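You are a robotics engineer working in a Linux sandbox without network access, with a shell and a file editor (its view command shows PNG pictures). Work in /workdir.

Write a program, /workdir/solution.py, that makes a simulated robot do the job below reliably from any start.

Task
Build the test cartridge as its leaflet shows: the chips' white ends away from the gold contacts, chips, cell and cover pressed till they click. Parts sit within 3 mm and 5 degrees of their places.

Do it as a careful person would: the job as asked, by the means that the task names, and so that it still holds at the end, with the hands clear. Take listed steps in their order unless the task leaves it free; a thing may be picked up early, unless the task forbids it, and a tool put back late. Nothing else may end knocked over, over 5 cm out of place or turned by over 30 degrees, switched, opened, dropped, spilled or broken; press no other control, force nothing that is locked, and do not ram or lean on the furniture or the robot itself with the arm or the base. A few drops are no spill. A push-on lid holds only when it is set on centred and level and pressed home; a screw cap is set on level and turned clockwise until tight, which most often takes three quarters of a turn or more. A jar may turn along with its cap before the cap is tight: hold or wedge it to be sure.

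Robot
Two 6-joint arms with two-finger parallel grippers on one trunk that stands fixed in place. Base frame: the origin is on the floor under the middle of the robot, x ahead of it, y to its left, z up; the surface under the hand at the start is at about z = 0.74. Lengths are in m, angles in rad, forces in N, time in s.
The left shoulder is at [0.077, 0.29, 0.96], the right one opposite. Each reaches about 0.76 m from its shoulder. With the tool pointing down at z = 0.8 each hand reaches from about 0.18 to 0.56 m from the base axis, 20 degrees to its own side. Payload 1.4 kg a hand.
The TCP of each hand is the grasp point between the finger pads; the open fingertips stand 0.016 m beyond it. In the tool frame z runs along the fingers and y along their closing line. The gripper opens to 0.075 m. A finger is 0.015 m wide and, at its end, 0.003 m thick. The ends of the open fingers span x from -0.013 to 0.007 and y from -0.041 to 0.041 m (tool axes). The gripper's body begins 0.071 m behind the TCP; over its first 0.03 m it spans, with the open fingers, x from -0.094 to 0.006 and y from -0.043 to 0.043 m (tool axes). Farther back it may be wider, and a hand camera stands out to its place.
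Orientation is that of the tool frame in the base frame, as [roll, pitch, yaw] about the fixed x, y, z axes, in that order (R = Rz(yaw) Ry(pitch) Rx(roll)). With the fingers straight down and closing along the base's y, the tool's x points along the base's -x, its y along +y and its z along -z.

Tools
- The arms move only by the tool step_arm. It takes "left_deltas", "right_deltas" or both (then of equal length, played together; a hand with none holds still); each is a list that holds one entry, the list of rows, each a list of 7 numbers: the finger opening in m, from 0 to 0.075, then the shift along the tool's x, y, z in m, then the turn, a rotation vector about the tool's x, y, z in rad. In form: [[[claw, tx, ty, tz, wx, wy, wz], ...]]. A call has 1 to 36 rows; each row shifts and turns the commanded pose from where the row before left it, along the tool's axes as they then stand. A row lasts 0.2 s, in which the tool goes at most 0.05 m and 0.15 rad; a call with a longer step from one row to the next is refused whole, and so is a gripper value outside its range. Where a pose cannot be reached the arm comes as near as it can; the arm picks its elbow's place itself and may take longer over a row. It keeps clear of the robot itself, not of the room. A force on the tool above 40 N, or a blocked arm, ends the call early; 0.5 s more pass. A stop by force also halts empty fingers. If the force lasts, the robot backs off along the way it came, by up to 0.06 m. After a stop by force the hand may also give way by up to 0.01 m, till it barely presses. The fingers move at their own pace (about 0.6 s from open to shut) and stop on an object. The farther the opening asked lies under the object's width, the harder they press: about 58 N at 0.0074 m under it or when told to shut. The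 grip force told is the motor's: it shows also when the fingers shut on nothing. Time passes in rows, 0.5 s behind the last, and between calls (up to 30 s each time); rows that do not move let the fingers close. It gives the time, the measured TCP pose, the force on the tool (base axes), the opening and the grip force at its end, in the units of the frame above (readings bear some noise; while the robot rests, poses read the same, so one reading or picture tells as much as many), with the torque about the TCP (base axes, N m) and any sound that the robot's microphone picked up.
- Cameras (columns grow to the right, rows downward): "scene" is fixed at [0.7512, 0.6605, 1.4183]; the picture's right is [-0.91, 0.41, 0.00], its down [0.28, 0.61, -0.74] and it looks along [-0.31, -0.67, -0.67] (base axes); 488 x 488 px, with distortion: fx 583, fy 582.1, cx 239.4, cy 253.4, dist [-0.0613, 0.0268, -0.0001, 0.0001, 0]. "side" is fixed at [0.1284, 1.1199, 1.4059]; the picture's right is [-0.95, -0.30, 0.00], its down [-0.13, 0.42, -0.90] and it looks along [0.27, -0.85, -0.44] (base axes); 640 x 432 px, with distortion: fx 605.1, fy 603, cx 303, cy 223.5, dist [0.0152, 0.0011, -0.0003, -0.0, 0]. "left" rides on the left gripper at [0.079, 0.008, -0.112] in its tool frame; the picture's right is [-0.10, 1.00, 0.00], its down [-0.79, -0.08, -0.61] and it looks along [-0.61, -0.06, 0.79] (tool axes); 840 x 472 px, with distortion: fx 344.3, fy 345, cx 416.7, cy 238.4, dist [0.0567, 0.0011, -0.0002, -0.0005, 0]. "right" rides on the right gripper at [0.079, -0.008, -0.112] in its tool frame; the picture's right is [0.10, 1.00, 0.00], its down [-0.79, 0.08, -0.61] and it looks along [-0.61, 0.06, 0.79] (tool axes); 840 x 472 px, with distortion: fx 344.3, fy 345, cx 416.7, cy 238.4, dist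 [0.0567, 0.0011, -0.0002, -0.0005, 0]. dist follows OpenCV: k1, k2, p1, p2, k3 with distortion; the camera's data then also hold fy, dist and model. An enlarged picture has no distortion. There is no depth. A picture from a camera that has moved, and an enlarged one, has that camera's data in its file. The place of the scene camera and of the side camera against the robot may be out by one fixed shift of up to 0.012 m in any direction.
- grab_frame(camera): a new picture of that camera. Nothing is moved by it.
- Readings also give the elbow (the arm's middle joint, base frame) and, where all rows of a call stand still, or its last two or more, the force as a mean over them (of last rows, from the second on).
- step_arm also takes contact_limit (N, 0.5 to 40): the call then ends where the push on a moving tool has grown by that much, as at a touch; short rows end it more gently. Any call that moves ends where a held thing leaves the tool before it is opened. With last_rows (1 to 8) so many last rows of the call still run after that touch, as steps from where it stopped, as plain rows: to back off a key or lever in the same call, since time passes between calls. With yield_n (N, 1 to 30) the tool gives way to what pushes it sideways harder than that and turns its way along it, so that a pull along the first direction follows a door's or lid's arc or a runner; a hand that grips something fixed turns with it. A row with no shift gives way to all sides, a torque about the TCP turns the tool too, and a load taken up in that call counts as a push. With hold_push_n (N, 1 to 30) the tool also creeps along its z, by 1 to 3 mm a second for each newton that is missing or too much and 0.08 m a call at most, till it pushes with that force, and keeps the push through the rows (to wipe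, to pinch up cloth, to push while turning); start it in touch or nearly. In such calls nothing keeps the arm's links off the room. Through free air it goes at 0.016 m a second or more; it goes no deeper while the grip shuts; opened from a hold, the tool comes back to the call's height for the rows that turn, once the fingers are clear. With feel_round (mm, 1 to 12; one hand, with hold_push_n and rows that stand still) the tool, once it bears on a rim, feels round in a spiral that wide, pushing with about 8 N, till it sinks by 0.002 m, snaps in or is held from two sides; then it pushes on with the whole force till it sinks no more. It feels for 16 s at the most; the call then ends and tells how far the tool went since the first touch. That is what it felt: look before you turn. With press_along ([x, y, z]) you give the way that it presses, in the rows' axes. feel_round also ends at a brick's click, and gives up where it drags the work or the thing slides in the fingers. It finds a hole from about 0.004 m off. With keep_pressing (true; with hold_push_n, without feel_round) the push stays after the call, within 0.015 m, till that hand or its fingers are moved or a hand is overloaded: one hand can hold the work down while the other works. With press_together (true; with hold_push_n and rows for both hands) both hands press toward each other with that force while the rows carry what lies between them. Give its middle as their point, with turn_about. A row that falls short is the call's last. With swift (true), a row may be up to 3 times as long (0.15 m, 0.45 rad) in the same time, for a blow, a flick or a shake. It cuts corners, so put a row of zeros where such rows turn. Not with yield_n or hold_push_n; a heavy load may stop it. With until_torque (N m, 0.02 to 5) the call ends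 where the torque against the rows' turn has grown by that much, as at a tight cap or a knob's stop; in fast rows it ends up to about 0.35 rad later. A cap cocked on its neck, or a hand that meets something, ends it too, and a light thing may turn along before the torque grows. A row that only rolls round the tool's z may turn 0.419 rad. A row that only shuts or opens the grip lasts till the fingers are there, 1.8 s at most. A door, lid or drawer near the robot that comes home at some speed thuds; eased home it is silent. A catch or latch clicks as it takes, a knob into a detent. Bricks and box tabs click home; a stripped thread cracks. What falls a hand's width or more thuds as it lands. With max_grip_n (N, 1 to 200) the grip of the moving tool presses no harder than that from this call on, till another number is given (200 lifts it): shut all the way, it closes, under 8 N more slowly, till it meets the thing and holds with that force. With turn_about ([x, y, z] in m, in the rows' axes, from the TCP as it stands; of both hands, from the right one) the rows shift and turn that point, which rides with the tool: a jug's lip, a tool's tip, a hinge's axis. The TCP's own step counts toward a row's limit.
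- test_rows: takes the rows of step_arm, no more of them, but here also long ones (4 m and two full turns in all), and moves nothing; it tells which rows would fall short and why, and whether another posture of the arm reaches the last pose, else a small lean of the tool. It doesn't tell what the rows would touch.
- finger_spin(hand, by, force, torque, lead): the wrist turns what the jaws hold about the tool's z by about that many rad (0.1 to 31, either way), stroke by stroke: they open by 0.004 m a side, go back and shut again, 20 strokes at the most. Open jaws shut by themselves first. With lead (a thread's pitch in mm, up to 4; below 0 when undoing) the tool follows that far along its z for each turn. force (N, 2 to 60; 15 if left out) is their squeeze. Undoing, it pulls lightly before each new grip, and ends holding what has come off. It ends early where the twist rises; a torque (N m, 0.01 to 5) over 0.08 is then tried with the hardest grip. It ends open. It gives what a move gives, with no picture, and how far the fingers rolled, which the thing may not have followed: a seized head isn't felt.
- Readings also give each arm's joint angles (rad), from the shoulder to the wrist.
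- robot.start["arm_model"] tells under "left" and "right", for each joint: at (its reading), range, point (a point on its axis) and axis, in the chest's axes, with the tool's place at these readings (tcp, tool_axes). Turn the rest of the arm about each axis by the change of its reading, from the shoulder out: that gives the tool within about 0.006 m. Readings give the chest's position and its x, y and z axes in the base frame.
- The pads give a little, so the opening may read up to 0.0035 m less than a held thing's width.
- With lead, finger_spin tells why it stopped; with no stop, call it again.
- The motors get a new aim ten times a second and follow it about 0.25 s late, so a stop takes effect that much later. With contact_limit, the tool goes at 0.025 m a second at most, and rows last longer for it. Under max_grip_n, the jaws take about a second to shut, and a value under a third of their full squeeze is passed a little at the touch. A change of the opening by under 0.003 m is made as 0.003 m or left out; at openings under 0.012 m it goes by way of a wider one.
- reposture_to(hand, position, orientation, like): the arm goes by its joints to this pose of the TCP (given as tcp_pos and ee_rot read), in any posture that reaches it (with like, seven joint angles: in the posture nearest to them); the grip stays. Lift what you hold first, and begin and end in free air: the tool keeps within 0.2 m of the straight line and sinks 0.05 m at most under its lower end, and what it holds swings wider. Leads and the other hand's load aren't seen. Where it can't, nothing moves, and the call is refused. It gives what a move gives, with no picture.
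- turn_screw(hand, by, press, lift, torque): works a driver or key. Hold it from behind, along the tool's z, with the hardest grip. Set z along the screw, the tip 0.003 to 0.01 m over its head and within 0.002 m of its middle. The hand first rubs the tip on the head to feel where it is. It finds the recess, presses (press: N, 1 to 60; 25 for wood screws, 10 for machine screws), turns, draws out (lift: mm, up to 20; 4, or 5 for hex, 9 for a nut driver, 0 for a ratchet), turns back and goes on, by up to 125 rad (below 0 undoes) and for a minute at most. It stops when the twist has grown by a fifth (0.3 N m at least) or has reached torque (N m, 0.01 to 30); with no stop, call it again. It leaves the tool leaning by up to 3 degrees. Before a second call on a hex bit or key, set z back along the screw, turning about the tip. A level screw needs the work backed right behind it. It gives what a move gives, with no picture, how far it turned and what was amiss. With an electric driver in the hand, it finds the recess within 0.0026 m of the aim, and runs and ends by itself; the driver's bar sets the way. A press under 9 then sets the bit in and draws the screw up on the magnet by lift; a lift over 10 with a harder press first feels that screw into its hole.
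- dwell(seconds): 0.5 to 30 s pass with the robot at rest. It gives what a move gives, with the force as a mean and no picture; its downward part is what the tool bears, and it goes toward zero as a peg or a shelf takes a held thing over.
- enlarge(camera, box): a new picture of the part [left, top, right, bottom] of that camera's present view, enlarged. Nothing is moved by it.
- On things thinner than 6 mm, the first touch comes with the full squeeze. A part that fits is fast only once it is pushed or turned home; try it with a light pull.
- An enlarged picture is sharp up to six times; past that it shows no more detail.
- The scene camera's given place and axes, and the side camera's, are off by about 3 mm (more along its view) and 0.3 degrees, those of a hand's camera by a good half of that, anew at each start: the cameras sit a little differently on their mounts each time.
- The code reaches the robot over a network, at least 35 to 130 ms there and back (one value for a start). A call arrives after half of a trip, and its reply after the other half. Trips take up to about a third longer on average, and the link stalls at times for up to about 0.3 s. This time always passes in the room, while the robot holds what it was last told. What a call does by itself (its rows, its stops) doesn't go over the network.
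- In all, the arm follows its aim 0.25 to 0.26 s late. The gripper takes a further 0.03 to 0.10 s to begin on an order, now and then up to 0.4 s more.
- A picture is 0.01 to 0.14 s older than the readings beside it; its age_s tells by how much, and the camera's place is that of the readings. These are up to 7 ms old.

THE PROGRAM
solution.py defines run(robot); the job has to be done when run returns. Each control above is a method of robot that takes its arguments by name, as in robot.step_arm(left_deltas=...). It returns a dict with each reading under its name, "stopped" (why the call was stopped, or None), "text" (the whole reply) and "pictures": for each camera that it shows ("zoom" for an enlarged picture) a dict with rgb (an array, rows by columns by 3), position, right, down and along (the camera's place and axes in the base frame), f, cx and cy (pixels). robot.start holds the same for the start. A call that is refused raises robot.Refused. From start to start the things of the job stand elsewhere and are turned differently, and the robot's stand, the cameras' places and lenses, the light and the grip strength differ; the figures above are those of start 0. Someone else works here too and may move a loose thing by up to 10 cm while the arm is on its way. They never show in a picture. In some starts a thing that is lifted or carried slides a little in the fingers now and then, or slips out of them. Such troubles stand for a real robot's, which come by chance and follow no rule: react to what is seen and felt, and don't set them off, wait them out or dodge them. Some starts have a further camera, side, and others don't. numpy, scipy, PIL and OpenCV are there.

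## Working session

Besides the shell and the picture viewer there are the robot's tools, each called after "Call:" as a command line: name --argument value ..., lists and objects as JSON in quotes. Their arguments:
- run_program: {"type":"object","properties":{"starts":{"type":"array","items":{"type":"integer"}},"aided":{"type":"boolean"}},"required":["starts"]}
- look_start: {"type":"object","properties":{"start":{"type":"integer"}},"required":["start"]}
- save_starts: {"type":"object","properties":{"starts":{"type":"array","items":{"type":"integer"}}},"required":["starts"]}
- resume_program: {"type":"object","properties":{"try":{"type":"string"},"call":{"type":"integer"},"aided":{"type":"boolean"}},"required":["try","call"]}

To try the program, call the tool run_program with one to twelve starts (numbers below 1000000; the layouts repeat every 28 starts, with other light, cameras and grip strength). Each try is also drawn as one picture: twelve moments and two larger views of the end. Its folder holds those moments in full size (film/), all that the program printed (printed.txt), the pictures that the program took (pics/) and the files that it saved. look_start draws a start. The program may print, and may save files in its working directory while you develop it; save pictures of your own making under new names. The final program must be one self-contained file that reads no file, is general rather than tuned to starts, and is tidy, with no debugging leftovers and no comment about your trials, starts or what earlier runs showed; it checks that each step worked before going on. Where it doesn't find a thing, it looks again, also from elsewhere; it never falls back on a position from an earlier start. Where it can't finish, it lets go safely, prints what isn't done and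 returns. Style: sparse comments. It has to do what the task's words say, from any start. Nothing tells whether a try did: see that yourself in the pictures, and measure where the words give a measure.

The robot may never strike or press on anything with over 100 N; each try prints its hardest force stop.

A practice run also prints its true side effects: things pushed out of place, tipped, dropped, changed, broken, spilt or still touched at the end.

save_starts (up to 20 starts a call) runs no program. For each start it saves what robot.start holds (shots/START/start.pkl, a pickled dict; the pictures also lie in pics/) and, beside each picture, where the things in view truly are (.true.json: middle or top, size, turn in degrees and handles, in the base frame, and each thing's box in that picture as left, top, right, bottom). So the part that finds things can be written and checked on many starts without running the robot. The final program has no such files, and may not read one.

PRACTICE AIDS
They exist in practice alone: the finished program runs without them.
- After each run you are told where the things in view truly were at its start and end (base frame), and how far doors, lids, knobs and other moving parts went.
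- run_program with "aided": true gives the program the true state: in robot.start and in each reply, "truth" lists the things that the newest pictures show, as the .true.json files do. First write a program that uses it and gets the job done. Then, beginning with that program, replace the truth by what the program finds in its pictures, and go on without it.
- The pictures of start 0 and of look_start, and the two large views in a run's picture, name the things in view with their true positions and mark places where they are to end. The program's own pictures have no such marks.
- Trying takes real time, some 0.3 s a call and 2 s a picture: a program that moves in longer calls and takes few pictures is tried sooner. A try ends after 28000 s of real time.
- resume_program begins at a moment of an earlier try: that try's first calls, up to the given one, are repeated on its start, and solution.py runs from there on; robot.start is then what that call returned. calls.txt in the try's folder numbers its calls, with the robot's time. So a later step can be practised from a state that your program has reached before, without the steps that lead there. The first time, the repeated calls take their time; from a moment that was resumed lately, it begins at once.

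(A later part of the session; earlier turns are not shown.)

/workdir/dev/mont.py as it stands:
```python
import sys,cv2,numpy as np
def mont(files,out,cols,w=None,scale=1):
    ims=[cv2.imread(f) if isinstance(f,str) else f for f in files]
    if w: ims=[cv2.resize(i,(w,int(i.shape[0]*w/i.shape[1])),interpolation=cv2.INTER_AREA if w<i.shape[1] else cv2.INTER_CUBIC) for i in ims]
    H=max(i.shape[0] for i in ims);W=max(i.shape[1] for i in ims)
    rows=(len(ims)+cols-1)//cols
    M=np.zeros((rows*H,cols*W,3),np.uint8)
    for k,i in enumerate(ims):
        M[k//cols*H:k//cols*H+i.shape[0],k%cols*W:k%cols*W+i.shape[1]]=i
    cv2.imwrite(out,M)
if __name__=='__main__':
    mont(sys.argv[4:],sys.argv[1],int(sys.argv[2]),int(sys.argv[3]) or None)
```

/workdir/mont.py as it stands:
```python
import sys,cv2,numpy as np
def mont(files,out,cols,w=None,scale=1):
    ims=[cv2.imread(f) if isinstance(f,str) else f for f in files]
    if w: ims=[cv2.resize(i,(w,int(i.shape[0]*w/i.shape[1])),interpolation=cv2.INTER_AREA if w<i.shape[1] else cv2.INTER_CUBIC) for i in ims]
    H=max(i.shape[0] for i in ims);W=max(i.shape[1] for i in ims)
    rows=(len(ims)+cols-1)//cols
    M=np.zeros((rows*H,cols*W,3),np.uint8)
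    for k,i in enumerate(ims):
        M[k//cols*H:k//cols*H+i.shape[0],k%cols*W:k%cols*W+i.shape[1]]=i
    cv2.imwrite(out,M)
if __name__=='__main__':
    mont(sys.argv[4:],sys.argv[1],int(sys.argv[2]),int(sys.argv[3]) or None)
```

Call:
run_program --starts '[4,6,11,1,2,3]'

```text
start 4: the program ran to its end; ended at 417 s after 351 calls; force stops 0; side effects: none; picture: runs/022_start4/film.png
truly, at the start (base frame, m): cartridge board middle [0.573, 0.205, 0.767], turned -90.0 degrees; program chip middle [0.568, 0.289, 0.756], turned 103.0 degrees; picture chip middle [0.436, 0.122, 0.756], turned -99.0 degrees; memory chip middle [0.435, 0.204, 0.756], turned -121.0 degrees; logic chip middle [0.48, -0.105, 0.763], turned -90.0 degrees; coin cell middle [0.48, -0.175, 0.763], turned -90.0 degrees; cartridge cover middle [0.601, -0.135, 0.761], turned 76.0 degrees
truly, at the end (base frame, m): cartridge board middle [0.51, 0.02, 0.762], turned -90.0 degrees; program chip middle [0.514, 0.065, 0.765], turned -90.0 degrees; picture chip middle [0.515, 0.042, 0.765], turned -90.0 degrees; memory chip middle [0.515, 0.019, 0.765], turned -90.0 degrees; logic chip middle [0.515, 0.001, 0.765], turned -90.0 degrees; coin cell middle [0.516, -0.027, 0.767], turned -91.0 degrees; cartridge cover middle [0.601, -0.135, 0.761], turned 76.0 degrees

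[318]   look right zoom [-0.1 -0.4 -0.3 -0.   0.   0. ] 0.50 685
[318]   find coin cell True [-0.2 -1.9  2.1 11.3  0.2 -1. ] 0.27 68
[318]   gripped 35.0 [-0.3 -4.4 -0.5 -0.   0.2  0.1]
Trouble: the fingers do not get round the coin cell
[318] RECOVER t=364 real=700
[320] misfit [ 2.  -0.2 13.9] [ -0.1  -1.4  -0.2 -13.9  -0.2  -1. ]
[323] find coin cell True [ 5.3 -2.3  0.2 11.4  1.4 12.5] 0.35 62
[323] misfit [ 6.3  2.9 14. ] [ -0.3  -5.8   2.9 -14.   -0.3  -1. ]
[323] PICK coin cell [508.6 -26.2 765. ] yaw -1 tilt 14 t=375 real=713
[326]   find coin cell True [ 0.   0.9  1.4 12.8  0.2 -1.5] 0.39 64
[326]   close right w 24.6 [508.6 -25.8 782.7] yaw 89 tilt 159
[328]   look right zoom [-0.  -1.   1.3  0.1 -0.  -0.2] 0.47 752
[328]   find coin cell True [ 0.2 -1.4  2.6 11.2 -0.  -1.4] 0.39 91
[328]   home 1  [-1.1  0.5  2.6 -0.5 -0.1  0. ] look 0.47
[330]   find coin cell True [-0.1 -1.4  2.1  9.4 -0.2 -0.4] 0.34 82
[332]   look right zoom [-0.1  0.1 -0.1  0.  -0.1  0. ] 0.48 650
[332]   find coin cell True [ 0.3 -1.3  1.6 11.4  0.8  4.6] 0.31 65
[332]   gripped 34.3 [-0.8 -4.   0.3 -0.1 -0.2 -0.2]
Trouble: the fingers do not get round the coin cell
[332] RECOVER t=386 real=730
[334] misfit [ 2.  -0.2 13.9] [ -0.   -1.5  -0.2 -13.9  -0.2  -0.9]
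[337] find coin cell True [ 4.5 -2.3  1.  11.4  1.4 12.3] 0.33 56
[337] misfit [ 6.3  3.  13.9] [ -0.3  -5.8   3.  -13.9  -0.3  -0.8]
[337] PICK coin cell [508.5 -26.2 765.1] yaw -1 tilt 14 t=397 real=744
[340]   look right zoom [ 0.2  1.2 -1.6 -0.1 -0.1  0.2] 0.50 1055
[340]   find coin cell True [ 0.1  0.5  1.7 12.3 -0.  -1.1] 0.39 59
[340]   close right w 24.6 [508.6 -25.5 782.3] yaw 89 tilt 159
[342]   look right zoom [-0.2 -1.2  1.3  0.1  0.  -0.1] 0.48 744
[342]   find coin cell True [ 0.1 -1.7  2.8 11.1  0.3 -1.2] 0.40 85
[344]   look right zoom [ 0.4 -0.4  0.1  0.  -0.  -0.1] 0.48 742
[344]   find coin cell True [-0.1 -1.8  2.9  9.9  0.2 -0.4] 0.41 99
[344]   home 2 [-2.3  1.3  2.1] [-0.2 -0.1  0.9 -0.1  0.1 -0.1] look 0.48
[346]   find coin cell True [-0.1 -1.5  2.2  9.4  0.3 -0.7] 0.33 82
[348]   look right zoom [-0.1 -0.7 -0.7 -0.1  0.  -0. ] 0.48 693
[348]   find coin cell True [ 0.8 -1.2  1.4 11.2 -1.  -0.1] 0.27 62
[349]   gripped 35.0 [ 1.6 -5.1  0.2  0.4  0.  -0.4]
Trouble: the fingers do not get round the coin cell
Giving up: the fingers do not get round the coin cell
[349] RECOVER t=411 real=766
Not fitted: coin cell, cover
[351] real 772 {'step_arm': 491, 'enlarge': 180, 'grab_frame': 41} cpu 59

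start 6: the program ran to its end; ended at 360 s after 336 calls; force stops 0; side effects: none; picture: runs/022_start6/film.png
truly, at the start (base frame, m): cartridge board middle [0.573, 0.205, 0.767], turned -90.0 degrees; program chip middle [0.503, 0.313, 0.745], turned -101.0 degrees; picture chip middle [0.407, -0.121, 0.745], turned -19.0 degrees; memory chip middle [0.437, 0.088, 0.756], turned -33.0 degrees; logic chip middle [0.48, -0.105, 0.763], turned -90.0 degrees; coin cell middle [0.48, -0.175, 0.763], turned -90.0 degrees; cartridge cover middle [0.579, -0.192, 0.761], turned -134.0 degrees; cartridge bottom shell middle [0.51, 0.02, 0.757], turned -90.0 degrees; cartridge kit board middle [0.525, 0.02, 0.751], turned -90.0 degrees
truly, at the end (base frame, m): cartridge board middle [0.511, 0.019, 0.762], turned -90.0 degrees; program chip middle [0.515, 0.064, 0.765], turned -90.0 degrees; picture chip middle [0.515, 0.041, 0.765], turned -90.0 degrees; memory chip middle [0.515, 0.018, 0.765], turned -90.0 degrees; logic chip middle [0.515, 0.0, 0.765], turned -90.0 degrees; coin cell middle [0.517, -0.023, 0.765], turned -90.0 degrees; cartridge cover middle [0.51, 0.02, 0.764], turned -90.0 degrees
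al=500
[240]   home 3 [-1.1 -1.1  3.3] [-0.5 -0.9 -0. ] [ 0.4 -0.2 -0.7 -0.1  0.2 -0.1] look 0.61
[242]   *** heard: snap
[243]   bear True [ 1. -0.  2.] [ 2.  0. 10.] grip 0 [514.5  68.1 787.4] yaw -90 tilt 160
[245] PICK logic chip [ 480.7 -100.7  758.3] yaw -0 tilt 0 t=262 real=520
[248]   look right wide [ 0.9 -2.3 -4.9 -2.3  3.1  0.9] 0.75 339
[249]   close right w 26.4 [ 480.  -104.   780.9] yaw 90 tilt 155
[253]   home 2 [-0.4  1.2  0.7] [-0.2  0.2  0.1 -0.   0.1 -0. ] look 0.73
[255]   look right zoom [0. 0. 0. 0. 0. 0.] 0.38 110
[256]   gripped 25.3 [-0.4  0.6 -0.  -0.2 -0.1 -0.1]
[258] INSERT logic chip [ 478.7 -101.4  771.1] yaw 0 tilt 1 t=280 real=547
[265]   home 2 [-2.5  0.5  0.5] [-0.2  0.2  0.5  0.   0.2  0.3] look 0.63
[267]   misfit [0.1 4.2 0.2] [-0.   0.1  4.2  0.2  0.1 -0.1]
[269]   *** heard: snap
[270]   bear True [3. 1. 6.] [2. 2. 8.] grip 47 [513.9   1.6 786. ] yaw 90 tilt 155
[273]   look right zoom [ 0.1 -1.6 -2.  -0.2  0.  -0.3] 0.49 911
[273] misfit [0.5 0.5 0.5] [ 0.4  0.1  0.5  0.5  0.1 -0.2]
[273] PICK coin cell [ 481.6 -171.6  760.6] yaw 0 tilt 1 t=294 real=589
[276]   close right w 24.6 [ 480.1 -174.   778.8] yaw 90 tilt 155
[278]   home 1  [-0.6  0.   1.2 -0.2 -0.   0.2] look 0.85
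[281]   gripped 23.4 [-0.1  0.   0.4 -0.4 -0.4  0.2]
[283] INSERT coin cell [ 478.9 -171.7  775.4] yaw 0 tilt 2 t=304 real=606
[294]   home 4 [-1.3  1.8  0.7] [-0.5  0.5 -0.8] [0.5 1.  0.4] [-0.4  0.3  0.8  0.1 -0.3 -0.1] look 0.68
[296]   misfit [1.1 0.3 0.6] [-0.2  1.   0.3 -0.5 -0.4  0.3]
[299]   *** heard: snap
[300]   bear True [-1. -0.  3.] [ 3.  1. 11.] [ 1.  0. 15.] grip 46 [515.1 -20.5 779.6] yaw 90 tilt 154
[303] misfit [ 1.2 -0.8  0.6] [-0.2  1.1 -0.8  0.6  0.1 -0.1]
[303] PICK cover [ 580.2 -188.3  751. ] yaw -44 tilt 0 t=323 real=650
[306]   close right w 58 [ 577.2 -189.9  775.8] yaw 46 tilt 155
[310]   home 2 [-1.2  1.6  1.9] [ 0.3  0.8  0.4  0.   0.1 -0.3] look 0.83
[316]   gripped 57.6 [ 0.5  0.3 -0.  -0.   0.1 -0.1]
[318] INSERT cover [ 578.7 -187.9  766.6] yaw -44 tilt 0 t=337 real=673
[325]   home 2 [-0.8 -1.2  1.3] [-0.3  0.1 -0.9  0.  -0.1 -0.1] look 0.75
[327]   misfit [0.2 1.6 0.2] [ 0.1  0.1  1.6  0.1 -0.2 -0.1]
[330]   *** heard: snap
[331]   bear True [-6. -3.  2.] [ 6.  2. 11.] [ 1.  0. 11.] grip 46 [510.4  21.7 779.4] yaw 90 tilt 155
[334] misfit [0.4 0.4 0.1] [ 0.2  0.   0.4  0.  -0.1 -0.1]
[334] RECOVER t=353 real=711
The cartridge is built.
[336] real 718 {'step_arm': 466, 'enlarge': 169, 'grab_frame': 38} cpu 44

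start 11: the program ran to its end; ended at 318 s after 294 calls; force stops 0; side effects: none; picture: runs/022_start11/film.png
truly, at the start (base frame, m): cartridge board middle [0.573, 0.255, 0.767], turned -90.0 degrees; program chip middle [0.439, 0.107, 0.756], turned -124.0 degrees; picture chip middle [0.549, 0.384, 0.745], turned 159.0 degrees; memory chip middle [0.448, 0.314, 0.756], turned -27.0 degrees; logic chip middle [0.48, -0.055, 0.763], turned -90.0 degrees; coin cell middle [0.48, -0.125, 0.763], turned -90.0 degrees; cartridge cover middle [0.582, -0.145, 0.761], turned 32.0 degrees
truly, at the end (base frame, m): cartridge board middle [0.51, 0.07, 0.762], turned -90.0 degrees; program chip middle [0.515, 0.115, 0.765], turned -90.0 degrees; picture chip middle [0.514, 0.091, 0.765], turned -90.0 degrees; memory chip middle [0.514, 0.069, 0.765], turned -90.0 degrees; logic chip middle [0.515, 0.05, 0.765], turned -89.0 degrees; coin cell middle [0.516, 0.028, 0.765], turned -90.0 degrees; cartridge cover middle [0.51, 0.07, 0.764], turned -90.0 degrees; cartridge bottom shell middle [0.51, 0.07, 0.757], turned -90.0 degrees
-0.8 -2.9] 0.83 278
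[202]   find coin cell False [-0.   0.  -0.   0.2  0.4  0. ] 0.00 0
[203]   find coin cell False [-0.   0.  -0.   0.2  0.4  0. ] 0.00 0
Trouble: the coin cell is not where it was
[203] RECOVER t=208 real=422
[206] search right [ 430.8 -121.2  903.8] yaw 0 tilt 175
[208] FOUND coin cell [ 478.1 -120.   760.7] yaw -0 tilt 0
[208] PICK coin cell [ 478.1 -120.   760.7] yaw -0 tilt 0 t=218 real=434
[211]   close right w 24.6 [ 477.4 -124.3  779. ] yaw 90 tilt 150
[213]   home 1  [-0.1 -1.   1.5 -0.5 -0.  -0.2] look 0.91
[216]   gripped 23.2 [ 0.  -1.5  0.4 -0.6 -0.1 -0.3]
[218] INSERT coin cell [ 477.1 -119.1  775. ] yaw 0 tilt 3 t=230 real=454
[220]   look right wide [10.2  4.2 10.9  1.  -1.7 -0. ] 0.81 748
[221]   look right zoom [-5.3 -3.3 -8.3 -0.8  1.1  0.2] 0.71 1049
[223]   look right zoom [-6.2 -1.6 -4.7 -0.6  0.6 -0. ] 0.54 713
[231]   home 5 [-7.8 -2.5 -1.5] [ 0.1  1.6 -5.1] [-0.4 -0.4  0.4] [1.7 0.6 1.4] [-0.1 -0.2  0.3 -0.   0.2  0.3] look 0.56
[233]   misfit [1.3 0.5 0.3] [-0.1  1.1  0.5  0.3  0.1  0.6]
[238]   *** heard: snap
[239]   bear True [-7. -3.  0.] [-7. -3.  7.] [ 7.  3. 11.] [-1. -1. 14.] [ 0.  2. 15.] grip 43 [514.2  26.8 779.5] yaw 89 tilt 150
[242] misfit [0.3 0.  0.4] [-0.   0.1  0.   0.4  0.2  0.6]
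[242] PICK cover [ 579.8 -140.5  751.3] yaw 122 tilt 0 t=253 real=510
[245]   close right w 58 [ 577.5 -140.7  775.5] yaw 32 tilt 160
[247]   home 1  [ 0.9  0.1  2.4 -0.  -0.3 -0.3] look 0.73
[250]   gripped 57.8 [ 0.8  0.4 -0.4  0.  -0.4 -0.3]
[252] LAY_DOWN cover [ 578.8 -141.4  763.5] yaw 122 tilt 0 t=263 real=530
[261] PICK cover [ 342.  -101.1  740.3] yaw 90 tilt 0 t=273 real=551
[264]   look left wide [ 3.1  5.3 -3.6  0.6 -0.2  0. ] 0.87 584
[265]   close left w 58 [ 340.4 -101.7  764.8] yaw 0 tilt 165
[269]   home 2 [1.  2.1 2. ] [ 0.6 -0.3 -0.1  0.   0.1 -0.1] look 0.85
[272]   gripped 57.8 [ 0.1  0.1 -0.5 -0.3 -0.  -0.1]
[274] INSERT cover [ 341.7 -100.9  752.4] yaw 90 tilt 1 t=292 real=579
[277]   find cover True [-0.1 -0.9 -5.7 -1.4  0.2 -0. ] 0.93 411
[283]   home 3 [1.5 0.4 2.3] [-0.8  0.1 -0.8] [ 0.3 -0.4  0.6  0.  -0.  -0. ] look 0.93
[285]   misfit [0.2 1.4 0.1] [-0.2 -0.1  1.4  0.1 -0.  -0. ]
[288]   *** heard: snap
[289]   bear True [ 3. -1.  5.] [ 4. -2. 15.] [-0.  1. 17.] grip 43 [507.8  76.4 784.7] yaw -90 tilt 166
[292] misfit [0.6 0.2 0.2] [-0.1 -0.5  0.2 -0.   0.2 -0.1]
[292] RECOVER t=312 real=623
The cartridge is built.
[294] real 630 {'step_arm': 416, 'enlarge': 139, 'grab_frame': 37} cpu 37

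start 1: the program ran to its end; ended at 500 s after 337 calls; force stops 0; side effects: none; picture: runs/022_start1/film.png
truly, at the start (base frame, m): cartridge board middle [0.573, 0.205, 0.767], turned -90.0 degrees; program chip middle [0.396, -0.086, 0.745], turned -179.0 degrees; picture chip middle [0.415, 0.075, 0.752], turned -104.0 degrees; memory chip middle [0.564, 0.287, 0.756], turned -80.0 degrees; logic chip middle [0.48, -0.105, 0.763], turned -90.0 degrees; coin cell middle [0.48, -0.175, 0.763], turned -90.0 degrees; cartridge cover middle [0.59, -0.192, 0.761], turned -130.0 degrees; cartridge bottom shell middle [0.51, 0.02, 0.757], turned -90.0 degrees; cartridge kit board middle [0.525, 0.02, 0.751], turned -90.0 degrees
truly, at the end (base frame, m): cartridge board middle [0.511, 0.019, 0.762], turned -90.0 degrees; program chip middle [0.516, 0.064, 0.765], turned -90.0 degrees; picture chip middle [0.381, 0.019, 0.745], turned 45.0 degrees; memory chip middle [0.515, 0.018, 0.765], turned -90.0 degrees; logic chip middle [0.48, -0.105, 0.763], turned -90.0 degrees; coin cell middle [0.48, -0.175, 0.763], turned -90.0 degrees; cartridge cover middle [0.59, -0.192, 0.761], turned -130.0 degrees
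0.   -0.6  -0.5] 0.00 0
Trouble: the big chip is not where it was
[297] RECOVER t=427 real=720
[300] search left [342.4  16.4 903.1] yaw -0 tilt 175
[302] FOUND big chip [387.4  15.2 750.1] yaw 135 tilt 180
[302] identify picture chip [385.7  16.1 740. ] True (0.8s)
[302] PICK big chip [387.4  15.2 750.1] yaw 135 tilt 180 t=437 real=734
[305]   look left zoom [ 3.5  4.5 -4.7  0.3  0.3  0.3] 0.80 206
[305]   find big chip True [10.9 -2.3 -6.6 -0.1 -0.3  0.2] 0.55 69
Trouble: there is no way to take the big chip
[305] RECOVER t=442 real=740
[308] search left [352.7  14.1 902.8] yaw -0 tilt 175
[310] FOUND big chip [387.9  14.9 750.1] yaw -45 tilt 179
[310] identify picture chip [386.2  15.5 740. ] True (0.9s)
[310] PICK big chip [387.9  14.9 750.1] yaw -45 tilt 179 t=453 real=754
[313]   look left zoom [ 2.3  4.3 -2.   0.3  0.4  0.2] 0.68 118
[313]   find big chip True [ 1.2  4.7 -1.7  0.5 -0.2  0.2] 0.91 366
[315]   look left wide [-2.2 -3.8  3.1 -0.3 -0.5 -0.2] 0.91 920
[316]   look left zoom [ 3.2  3.3 -4.7  0.2  0.2  0.2] 0.80 198
[316]   find big chip False [  6.2  -5.4 -11.1  -0.3  -0.4   0.1] 0.00 0
[317]   find big chip False [  4.5  -8.6 -10.4  -0.3  -0.5  -0.7] 0.00 0
Trouble: the big chip is not where it was
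[317] RECOVER t=462 real=769
[320] search left [343.2  20.9 903.2] yaw -0 tilt 175
[322] FOUND big chip [387.8  15.1 750. ] yaw -45 tilt 180
[322] identify picture chip [385.8  16.4 740. ] True (0.9s)
[322] PICK big chip [387.8  15.1 750. ] yaw -45 tilt 180 t=473 real=783
[325]   look left zoom [ 3.5  4.5 -4.8  0.3  0.3  0.3] 0.80 204
[325]   find big chip False [  6.4   1.9 -13.4  -0.2  -0.5   0.2] 0.00 0
[326]   find big chip True [ 11.8  -0.7 -18.2  -0.2  -0.4   0.9] 0.58 79
Trouble: there is no way to take the big chip
[326] RECOVER t=478 real=791
[329] search left [345.1  23.7 902.8] yaw -0 tilt 175
[331] FOUND big chip [387.8  15.1 750. ] yaw -45 tilt 180
[331] identify picture chip [386.   16.3 740. ] True (1.0s)
[331] PICK big chip [387.8  15.1 750. ] yaw -45 tilt 180 t=488 real=804
[334]   look left zoom [ 3.5  4.4 -4.8  0.3  0.2  0.3] 0.80 209
[334]   find big chip False [  9.1  -1.4 -10.3   0.1  -0.5   0.3] 0.00 0
[335]   find big chip True [ 11.6  -1.  -16.3   0.1  -0.6   0.3] 0.00 0
Trouble: there is no way to take the big chip
Giving up: there is no way to take the big chip
[335] RECOVER t=494 real=813
Not fitted: picture chip, logic chip, coin cell, cover
[337] real 817 {'step_arm': 572, 'enlarge': 137, 'grab_frame': 51} cpu 56

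start 2: the program ran to its end; ended at 656 s after 522 calls; force stops 0; side effects: none; picture: runs/022_start2/film.png
truly, at the start (base frame, m): cartridge board middle [0.573, 0.155, 0.767], turned -90.0 degrees; program chip middle [0.383, 0.184, 0.745], turned 171.0 degrees; picture chip middle [0.431, -0.057, 0.756], turned 38.0 degrees; memory chip middle [0.442, 0.003, 0.756], turned 148.0 degrees; logic chip middle [0.48, -0.155, 0.763], turned -90.0 degrees; coin cell middle [0.48, -0.225, 0.763], turned -90.0 degrees; cartridge cover middle [0.598, -0.049, 0.761], turned 79.0 degrees; cartridge bottom shell middle [0.51, -0.03, 0.757], turned -90.0 degrees; cartridge kit board middle [0.525, -0.03, 0.751], turned -90.0 degrees
truly, at the end (base frame, m): cartridge board middle [0.511, -0.03, 0.762], turned -90.0 degrees; program chip middle [0.515, 0.015, 0.765], turned -90.0 degrees; picture chip middle [0.515, -0.008, 0.766], turned -90.0 degrees; memory chip middle [0.515, -0.031, 0.765], turned -90.0 degrees; logic chip middle [0.515, -0.049, 0.765], turned -91.0 degrees; coin cell middle [0.517, -0.072, 0.765], turned -91.0 degrees; cartridge cover middle [0.51, -0.03, 0.764], turned -90.0 degrees
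] [ 2.  1. 17.] [ 1.  0. 20.] grip 45 [518.7 -49.7 787.2] yaw 88 tilt 166
[402]   find logic chip True [-0.4  0.5 -1.9  6.   1.2  0.4] 0.76 175
[402] misfit [0.7 0.6 0.7] [ 0.4  0.5  0.6  0.5 -0.4 -0.4]
[402] PICK coin cell [ 484.7 -225.2  760.7] yaw -0 tilt 1 t=526 real=948
[405]   close right w 24.6 [ 483.5 -226.9  778.4] yaw 90 tilt 160
[409]   home 2 [0.9 0.9 0.5] [-0.   0.2  0.5  0.2 -0.3  0. ] look 0.90
[412]   gripped 23.4 [-0.   0.3 -1.2  0.1 -0.2  0.2]
[414] INSERT coin cell [ 482.8 -225.2  777.6] yaw 0 tilt 4 t=537 real=965
[429]   home 6 [ 1.  -1.7  2. ] [-0.6  0.3 -1.9] [-0.7  1.6  0.4] [0.5 0.5 0.3] [ 0.8  0.4 -1.2] [ 0.1 -0.2 -0.1  0.3  0.1  0.5] look 0.56
[431]   misfit [0.4 2.2 0.3] [-0.1 -0.4  2.2 -0.2 -0.1  0. ]
[437]   bear False [2. 0. 6.] [ 1.  0. 13.] [-5. -2. 17.] [-1. -1. 22.] [-3. -2. 28.] grip 45 [519.5 -74.5 779.2] yaw 89 tilt 159
[438]   misfit [0.3 2.2 0.8] [ 0.  -0.2  2.2  0.8  0.1 -0.2]
[441] misfit [0.2 1.3 0.4] [-0.1 -0.2  1.3  0.2  0.3 -0.2]
[441] PRESS coin cell [520.7 -72.5 763.4] yaw -1 tilt 0 t=562 real=1025
[447]   home 2 [ 1.5 -0.1  0.3] [ 0.2 -0.5 -0.2 -0.3 -0.   0.1] look 0.65
[450]   *** heard: snap
[451]   bear True [4. 1. 3.] [ 4.  2. 12.] [ 3.  1. 14.] grip 0 [521.7 -73.  784.9] yaw 90 tilt 160
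[453] PICK cover [603.8 -50.  750.8] yaw 168 tilt 0 t=572 real=1048
[456]   close right w 58 [597.  -76.2 775.6] yaw -101 tilt 160
[460]   home 2 [ 1.4 -0.9 -0.7] [ 1.1 -0.   0.8  0.  -0.  -0.3] look 0.79
[463]   gripped 57.8 [ 1.1  0.6 -1.3  0.  -0.  -0.1]
[465] LAY_DOWN cover [602.3 -49.8 764.7] yaw 169 tilt 0 t=589 real=1078
[475] PICK cover [350.9 -65.6 741.2] yaw -1 tilt 1 t=604 real=1111
[478]   close right w 58 [351.6 -67.3 763.7] yaw 89 tilt 160
[480]   home 1  [ 0.4  0.7  0.5 -0.   0.4 -0.1] look 0.84
[483]   gripped 57.6 [ 0.9  1.3 -1.6  0.   0.3 -0.1]
[485] INSERT cover [354.2 -63.4 754.2] yaw -1 tilt 0 t=614 real=1129
[512]   home 12 [ 0.6 -2.2  2.3] [ 0.1  0.2 -3.1] [1.3 0.8 1.9] [-1.3  0.9 -1.6] [ 0.6  1.6 -0.4] [-1.9 -0.3 -1.9] [-0.9  0.   0.9] [ 1.2 -0.3  2.5] [ 0.6 -0.7  0.7] [-1.  -0.5 -2.8] [1.2 0.8 0.7] [ 0.8  0.2  0.1  0.1 -0.   0.1] look 0.80
[514]   misfit [0.4 1.5 0.1] [ 0.2 -0.1  1.5  0.  -0.1  0.2]
[516]   *** heard: snap
[517]   bear True [-4. -3.  4.] [-6. -2. 11.] grip 44 [514.6 -32.5 777.6] yaw 90 tilt 160
[520] misfit [0.5 0.4 0. ] [ 0.1 -0.5  0.4  0.  -0.   0.1]
[520] RECOVER t=650 real=1225
The cartridge is built.
[522] real 1231 {'step_arm': 837, 'enlarge': 253, 'grab_frame': 55} cpu 85

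start 3: the program ran to its end; ended at 240 s after 162 calls; force stops 0; side effects: none; picture: runs/022_start3/film.png
truly, at the start (base frame, m): cartridge board middle [0.573, 0.255, 0.767], turned -90.0 degrees; program chip middle [0.435, 0.209, 0.756], turned -86.0 degrees; picture chip middle [0.397, 0.015, 0.745], turned 151.0 degrees; memory chip middle [0.527, 0.374, 0.745], turned -35.0 degrees; logic chip middle [0.48, -0.055, 0.763], turned -90.0 degrees; coin cell middle [0.48, -0.125, 0.763], turned -90.0 degrees; cartridge cover middle [0.598, 0.055, 0.761], turned -96.0 degrees
truly, at the end (base frame, m): cartridge board middle [0.51, 0.07, 0.762], turned -90.0 degrees; program chip middle [0.514, 0.115, 0.765], turned -90.0 degrees; picture chip middle [0.397, 0.015, 0.745], turned 151.0 degrees; memory chip middle [0.527, 0.374, 0.745], turned -35.0 degrees; logic chip middle [0.48, -0.055, 0.763], turned -90.0 degrees; coin cell middle [0.48, -0.125, 0.763], turned -90.0 degrees; cartridge cover middle [0.598, 0.055, 0.761], turned -96.0 degrees
the big chip
[120] RECOVER t=158 real=260
[123] search left [369.8  21.2 905.2] yaw 0 tilt 175
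[125] FOUND big chip [413.7  23.  749.7] yaw -118 tilt 179
[125] identify picture chip [412.5  22.7 740. ] True (0.9s)
[125] PICK big chip [413.7  23.  749.7] yaw -118 tilt 179 t=169 real=273
[128]   look left zoom [ 3.5 -1.2 -5.6 -0.3  0.1 -0.2] 0.75 259
[128]   find big chip True [ 2.4 -1.4 -5.8 -0.4 -0.6 -0.2] 0.84 173
Trouble: there is no way to take the big chip
[128] RECOVER t=173 real=279
[131] search left [369.9  20.2 906.8] yaw 0 tilt 175
[133] FOUND big chip [413.6  23.2 749.5] yaw -118 tilt 179
[133] identify picture chip [412.9  23.3 740. ] True (0.9s)
[133] PICK big chip [413.6  23.2 749.5] yaw -118 tilt 179 t=184 real=292
[136]   look left zoom [ 3.5 -1.3 -5.7 -0.3  0.1 -0.3] 0.75 255
[136]   find big chip True [ 2.6 -1.6 -5.8 -0.4 -0.8 -0.2] 0.84 173
Trouble: there is no way to take the big chip
[136] RECOVER t=189 real=298
[139] search left [370.9  17.7 906.9] yaw -0 tilt 175
[141] FOUND big chip [413.3  23.3 749.6] yaw -118 tilt 179
[141] identify picture chip [412.6  22.9 740. ] True (0.8s)
[141] PICK big chip [413.3  23.3 749.6] yaw -118 tilt 179 t=199 real=311
[144]   look left zoom [ 3.5 -1.3 -5.5 -0.3  0.1 -0.3] 0.75 249
[144]   find big chip True [ 2.8 -1.8 -5.6 -0.4 -0.8 -0.2] 0.85 173
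Trouble: there is no way to take the big chip
[144] RECOVER t=204 real=318
[147] search left [368.4  22.2 905.4] yaw -0 tilt 175
[149] FOUND big chip [413.4  23.2 749.5] yaw -118 tilt 179
[149] identify picture chip [412.6  23.  740. ] True (0.7s)
[149] PICK big chip [413.4  23.2 749.5] yaw -118 tilt 179 t=214 real=330
[152]   look left zoom [ 3.6 -1.3 -5.5 -0.3  0.1 -0.3] 0.76 250
[152]   find big chip True [ 2.8 -1.6 -5.5 -0.3 -0.7 -0.2] 0.84 176
Trouble: there is no way to take the big chip
[152] RECOVER t=219 real=337
[155] search left [368.9  21.6 907.6] yaw -0 tilt 174
[157] FOUND big chip [413.5  23.2 749.5] yaw -118 tilt 179
[157] identify picture chip [412.8  23.4 740. ] True (0.8s)
[157] PICK big chip [413.5  23.2 749.5] yaw -118 tilt 179 t=230 real=348
[160]   look left zoom [ 3.5 -1.3 -5.6 -0.3  0.1 -0.3] 0.75 254
[160]   find big chip True [  2.7  -1.7 -10.6  -0.2  -0.5  -0.1] 0.78 213
Trouble: there is no way to take the big chip
Giving up: there is no way to take the big chip
[160] RECOVER t=234 real=354
Not fitted: picture chip, memory chip, logic chip, coin cell, cover
[162] real 358 {'step_arm': 199, 'enlarge': 71, 'grab_frame': 37} cpu 50
```

```bash
cd /workdir && sed -n 1,75p runs/022_start3/printed.txt | cut -c1-200
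```

```text
[  2] mount left [-1.5  0.2  1.8]
[  4] mount right [1.1 1.3 0. ]
[  5] kit [540.5  78.  751. ] yaw 0 tilt 0 0.1
[  6] search left [ 315.   140.2 1005.4] yaw -0 tilt 160
[  7] look left wide [17.6 10.1 -0.7  2.8 -0.8  0.6] 0.82 509
[  8] FOUND bottom shell [525.5  78.  751. ] yaw 0 tilt 0
[  9] FOUND board [588.7 263.3 763.4] yaw 0 tilt 0
[ 10] FOUND logic chip [496.7 -46.8 757.9] yaw 0 tilt 0
[ 11] FOUND coin cell [ 496.2 -116.4  761.8] yaw -0 tilt 1
[ 12] FOUND cover [614.8  63.2 750.9] yaw -6 tilt 0
[ 12] identify cover [611.3  52.3 751. ] True (0.6s)
[ 13] FOUND big chip [412.9  23.3 750. ] yaw -118 tilt 179
[ 13] identify program chip [411.9  23.1 740. ] True (1.4s)
[ 14] FOUND program chip [453.8 217.8 747.2] yaw 4 tilt 1
[ 14] identify program chip [450.7 216.4 751. ] True (0.9s)
[ 15] identify picture chip [632.9  35.6 751. ] False (2.9s)
[ 16] identify picture chip [448.5 216.3 751. ] False (2.5s)
[ 17] FOUND big chip [544.3 383.9 747.9] yaw 55 tilt 180
[ 17] identify picture chip [540.  379.4 740. ] True (0.8s)
[ 17] PICK board [588.7 263.3 763.4] yaw 0 tilt 0 t=9 real=41
[ 19]   look left wide [-7.2 -4.1 -6.2  2.9  4.4 -0.5] 0.86 434
[ 20]   look left zoom [ 2.9 -0.3  3.7 -0.  -0.9  0. ] 0.88 563
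[ 20]   close left w 38 [592.  264.  782.9] yaw -90 tilt 160
[ 26]   home 3 [2.7 1.2 4.7] [2.3 2.  0.1] [ 0.3 -0.1 -0.  -0.1 -0.1  0.1] look 0.88
[ 29]   gripped 37.6 [-0.4 -1.  -1.6  0.1  0.2 -0.1]
[ 31] INSERT board [586.5 262.5 776.1] yaw -0 tilt 1 t=32 real=65
[ 46]   home 6 [1.6 3.2 3.7] [-0.5  0.8  0.2] [-1.8  0.  -1.4] [ 0.4 -2.3 -0.2] [ 1.5 -0.5  0.5] [ 0.5  0.2 -0.3  0.1 -0.  -0. ] look 0.85
[ 48]   misfit [ 0.4 -0.   0.1] [-0.1  0.3 -0.   0.1 -0.  -0.1]
[ 51] misfit [0.5 0.1 0.1] [-0.2  0.3  0.1  0.1 -0.1 -0.1]
[ 51] PICK program chip [453.8 217.8 747.2] yaw 4 tilt 1 t=50 real=107
[ 54]   find program chip True [-2.6 -1.1  3.2 -0.2  0.9  0. ] 0.91 215
[ 54]   close left w 15.8 [449.6 216.6 772.2] yaw 4 tilt 170
[ 58]   home 2 [0.8 1.2 2.5] [ 0.7 -0.2 -0.7  0.  -0.1  0.3] look 0.80
[ 61]   gripped 13.3 [ 0.   0.2  0.8 -0.  -0.2  0.3]
[ 63] INSERT program chip [449.  216.6 766.1] yaw 4 tilt 1 t=64 real=128
[ 68]   home 1  [ 0.1 -0.2  0.7  0.2 -0.2  0.1] look 0.75
[ 70]   misfit [0.2 4.8 0.2] [-0.1  0.   4.8  0.2 -0.2  0.2]
[ 73]   *** heard: snap
[ 74]   bear True [-3.  1.  3.] [ 3. -1. 12.] [-1.  0. 12.] grip 56 [528.  123.8 786.8] yaw 1 tilt 170
[ 77] misfit [0.1 0.3 0.3] [-0.   0.1  0.3  0.2 -0.2  0.2]
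[ 77] PICK big chip [412.9  23.3 750. ] yaw -118 tilt 179 t=77 real=157
[ 80]   look left zoom [ 2.6 -1.1 -5.6 -0.2 -0.1 -0.2] 0.78 213
[ 80]   find big chip True [ 2.5 -1.4 -4.9  0.2  0.9 -0.2] 0.81 190
Trouble: there is no way to take the big chip
[ 80] RECOVER t=80 real=164
[ 83] search left [370.3  21.1 905.1] yaw -0 tilt 175
[ 85] FOUND big chip [413.5  23.2 749.5] yaw -118 tilt 179
[ 85] identify picture chip [412.5  23.3 740. ] True (0.9s)
[ 85] PICK big chip [413.5  23.2 749.5] yaw -118 tilt 179 t=92 real=176
[ 88]   look left zoom [ 3.5 -1.4 -5.6 -0.3  0.1 -0.3] 0.75 260
[ 88]   find big chip True [ 2.6 -1.7 -5.6 -0.4 -0.7 -0.2] 0.85 182
Trouble: there is no way to take the big chip
[ 88] RECOVER t=96 real=183
[ 91] search left [369.7  23.  904.7] yaw -0 tilt 175
[ 93] FOUND big chip [413.6  23.1 749.5] yaw -118 tilt 179
[ 93] identify picture chip [412.3  23.2 740. ] True (1.3s)
[ 93] PICK big chip [413.6  23.1 749.5] yaw -118 tilt 179 t=107 real=197
[ 96]   look left zoom [ 3.5 -1.2 -5.3 -0.3  0.1 -0.3] 0.76 251
[ 96]   find big chip True [ 2.5 -1.5 -5.3 -0.3 -0.6 -0.1] 0.85 178
Trouble: there is no way to take the big chip
[ 96] RECOVER t=112 real=204
[ 99] search left [369.8  20.7 902.5] yaw -0 tilt 175
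[101] FOUND big chip [413.5  23.2 749.6] yaw -118 tilt 179
[101] identify picture chip [412.3  23.  740. ] True (0.9s)
[101] PICK big chip [413.5  23.2 749.6] yaw -118 tilt 179 t=122 real=216
[104]   look left zoom [ 3.4 -1.3 -5.5 -0.3  0.1 -0.3] 0.75 257
[104]   find big chip True [ 2.6 -1.6 -5.6 -0.4 -0.7 -0.1] 0.86 187
Trouble: there is no way to take the big chip
[104] RECOVER t=127 real=222
[107] search left [370.5  21.2 905.6] yaw -0 tilt 175
[109] FOUND big chip [413.5  23.2 749.6] yaw -118 tilt 179
[109] identify picture chip [413.1  23.6 740. ] True (1.0s)
[109] PICK big chip [413.5  23.2 749.6] yaw -118 tilt 179 t=138 real=234
[112]   look left zoom [ 2.9 -0.8 -5.9 -0.2  0.2 -0.3] 0.76 246
[112]   find big chip True [  2.5  -1.6 -10.4  -0.4  -0.8  -0.1] 0.85 178
```

```bash
cd /workdir && ls runs/022_start3/o12[358]* runs/022_start1/o32[025]* ; rm -f view/a.png; python mont.py view/a.png 2 840 runs/022_start3/o12[58]*.jpg runs/022_start1/o32[25]*.jpg
```

```text
runs/022_start1/o322_8.jpg
runs/022_start1/o322_9.jpg
runs/022_start1/o325_0.jpg
runs/022_start1/o325_1.jpg
runs/022_start3/o125_4.jpg
runs/022_start3/o125_5.jpg
runs/022_start3/o128_6.jpg
runs/022_start3/o128_7.jpg
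```

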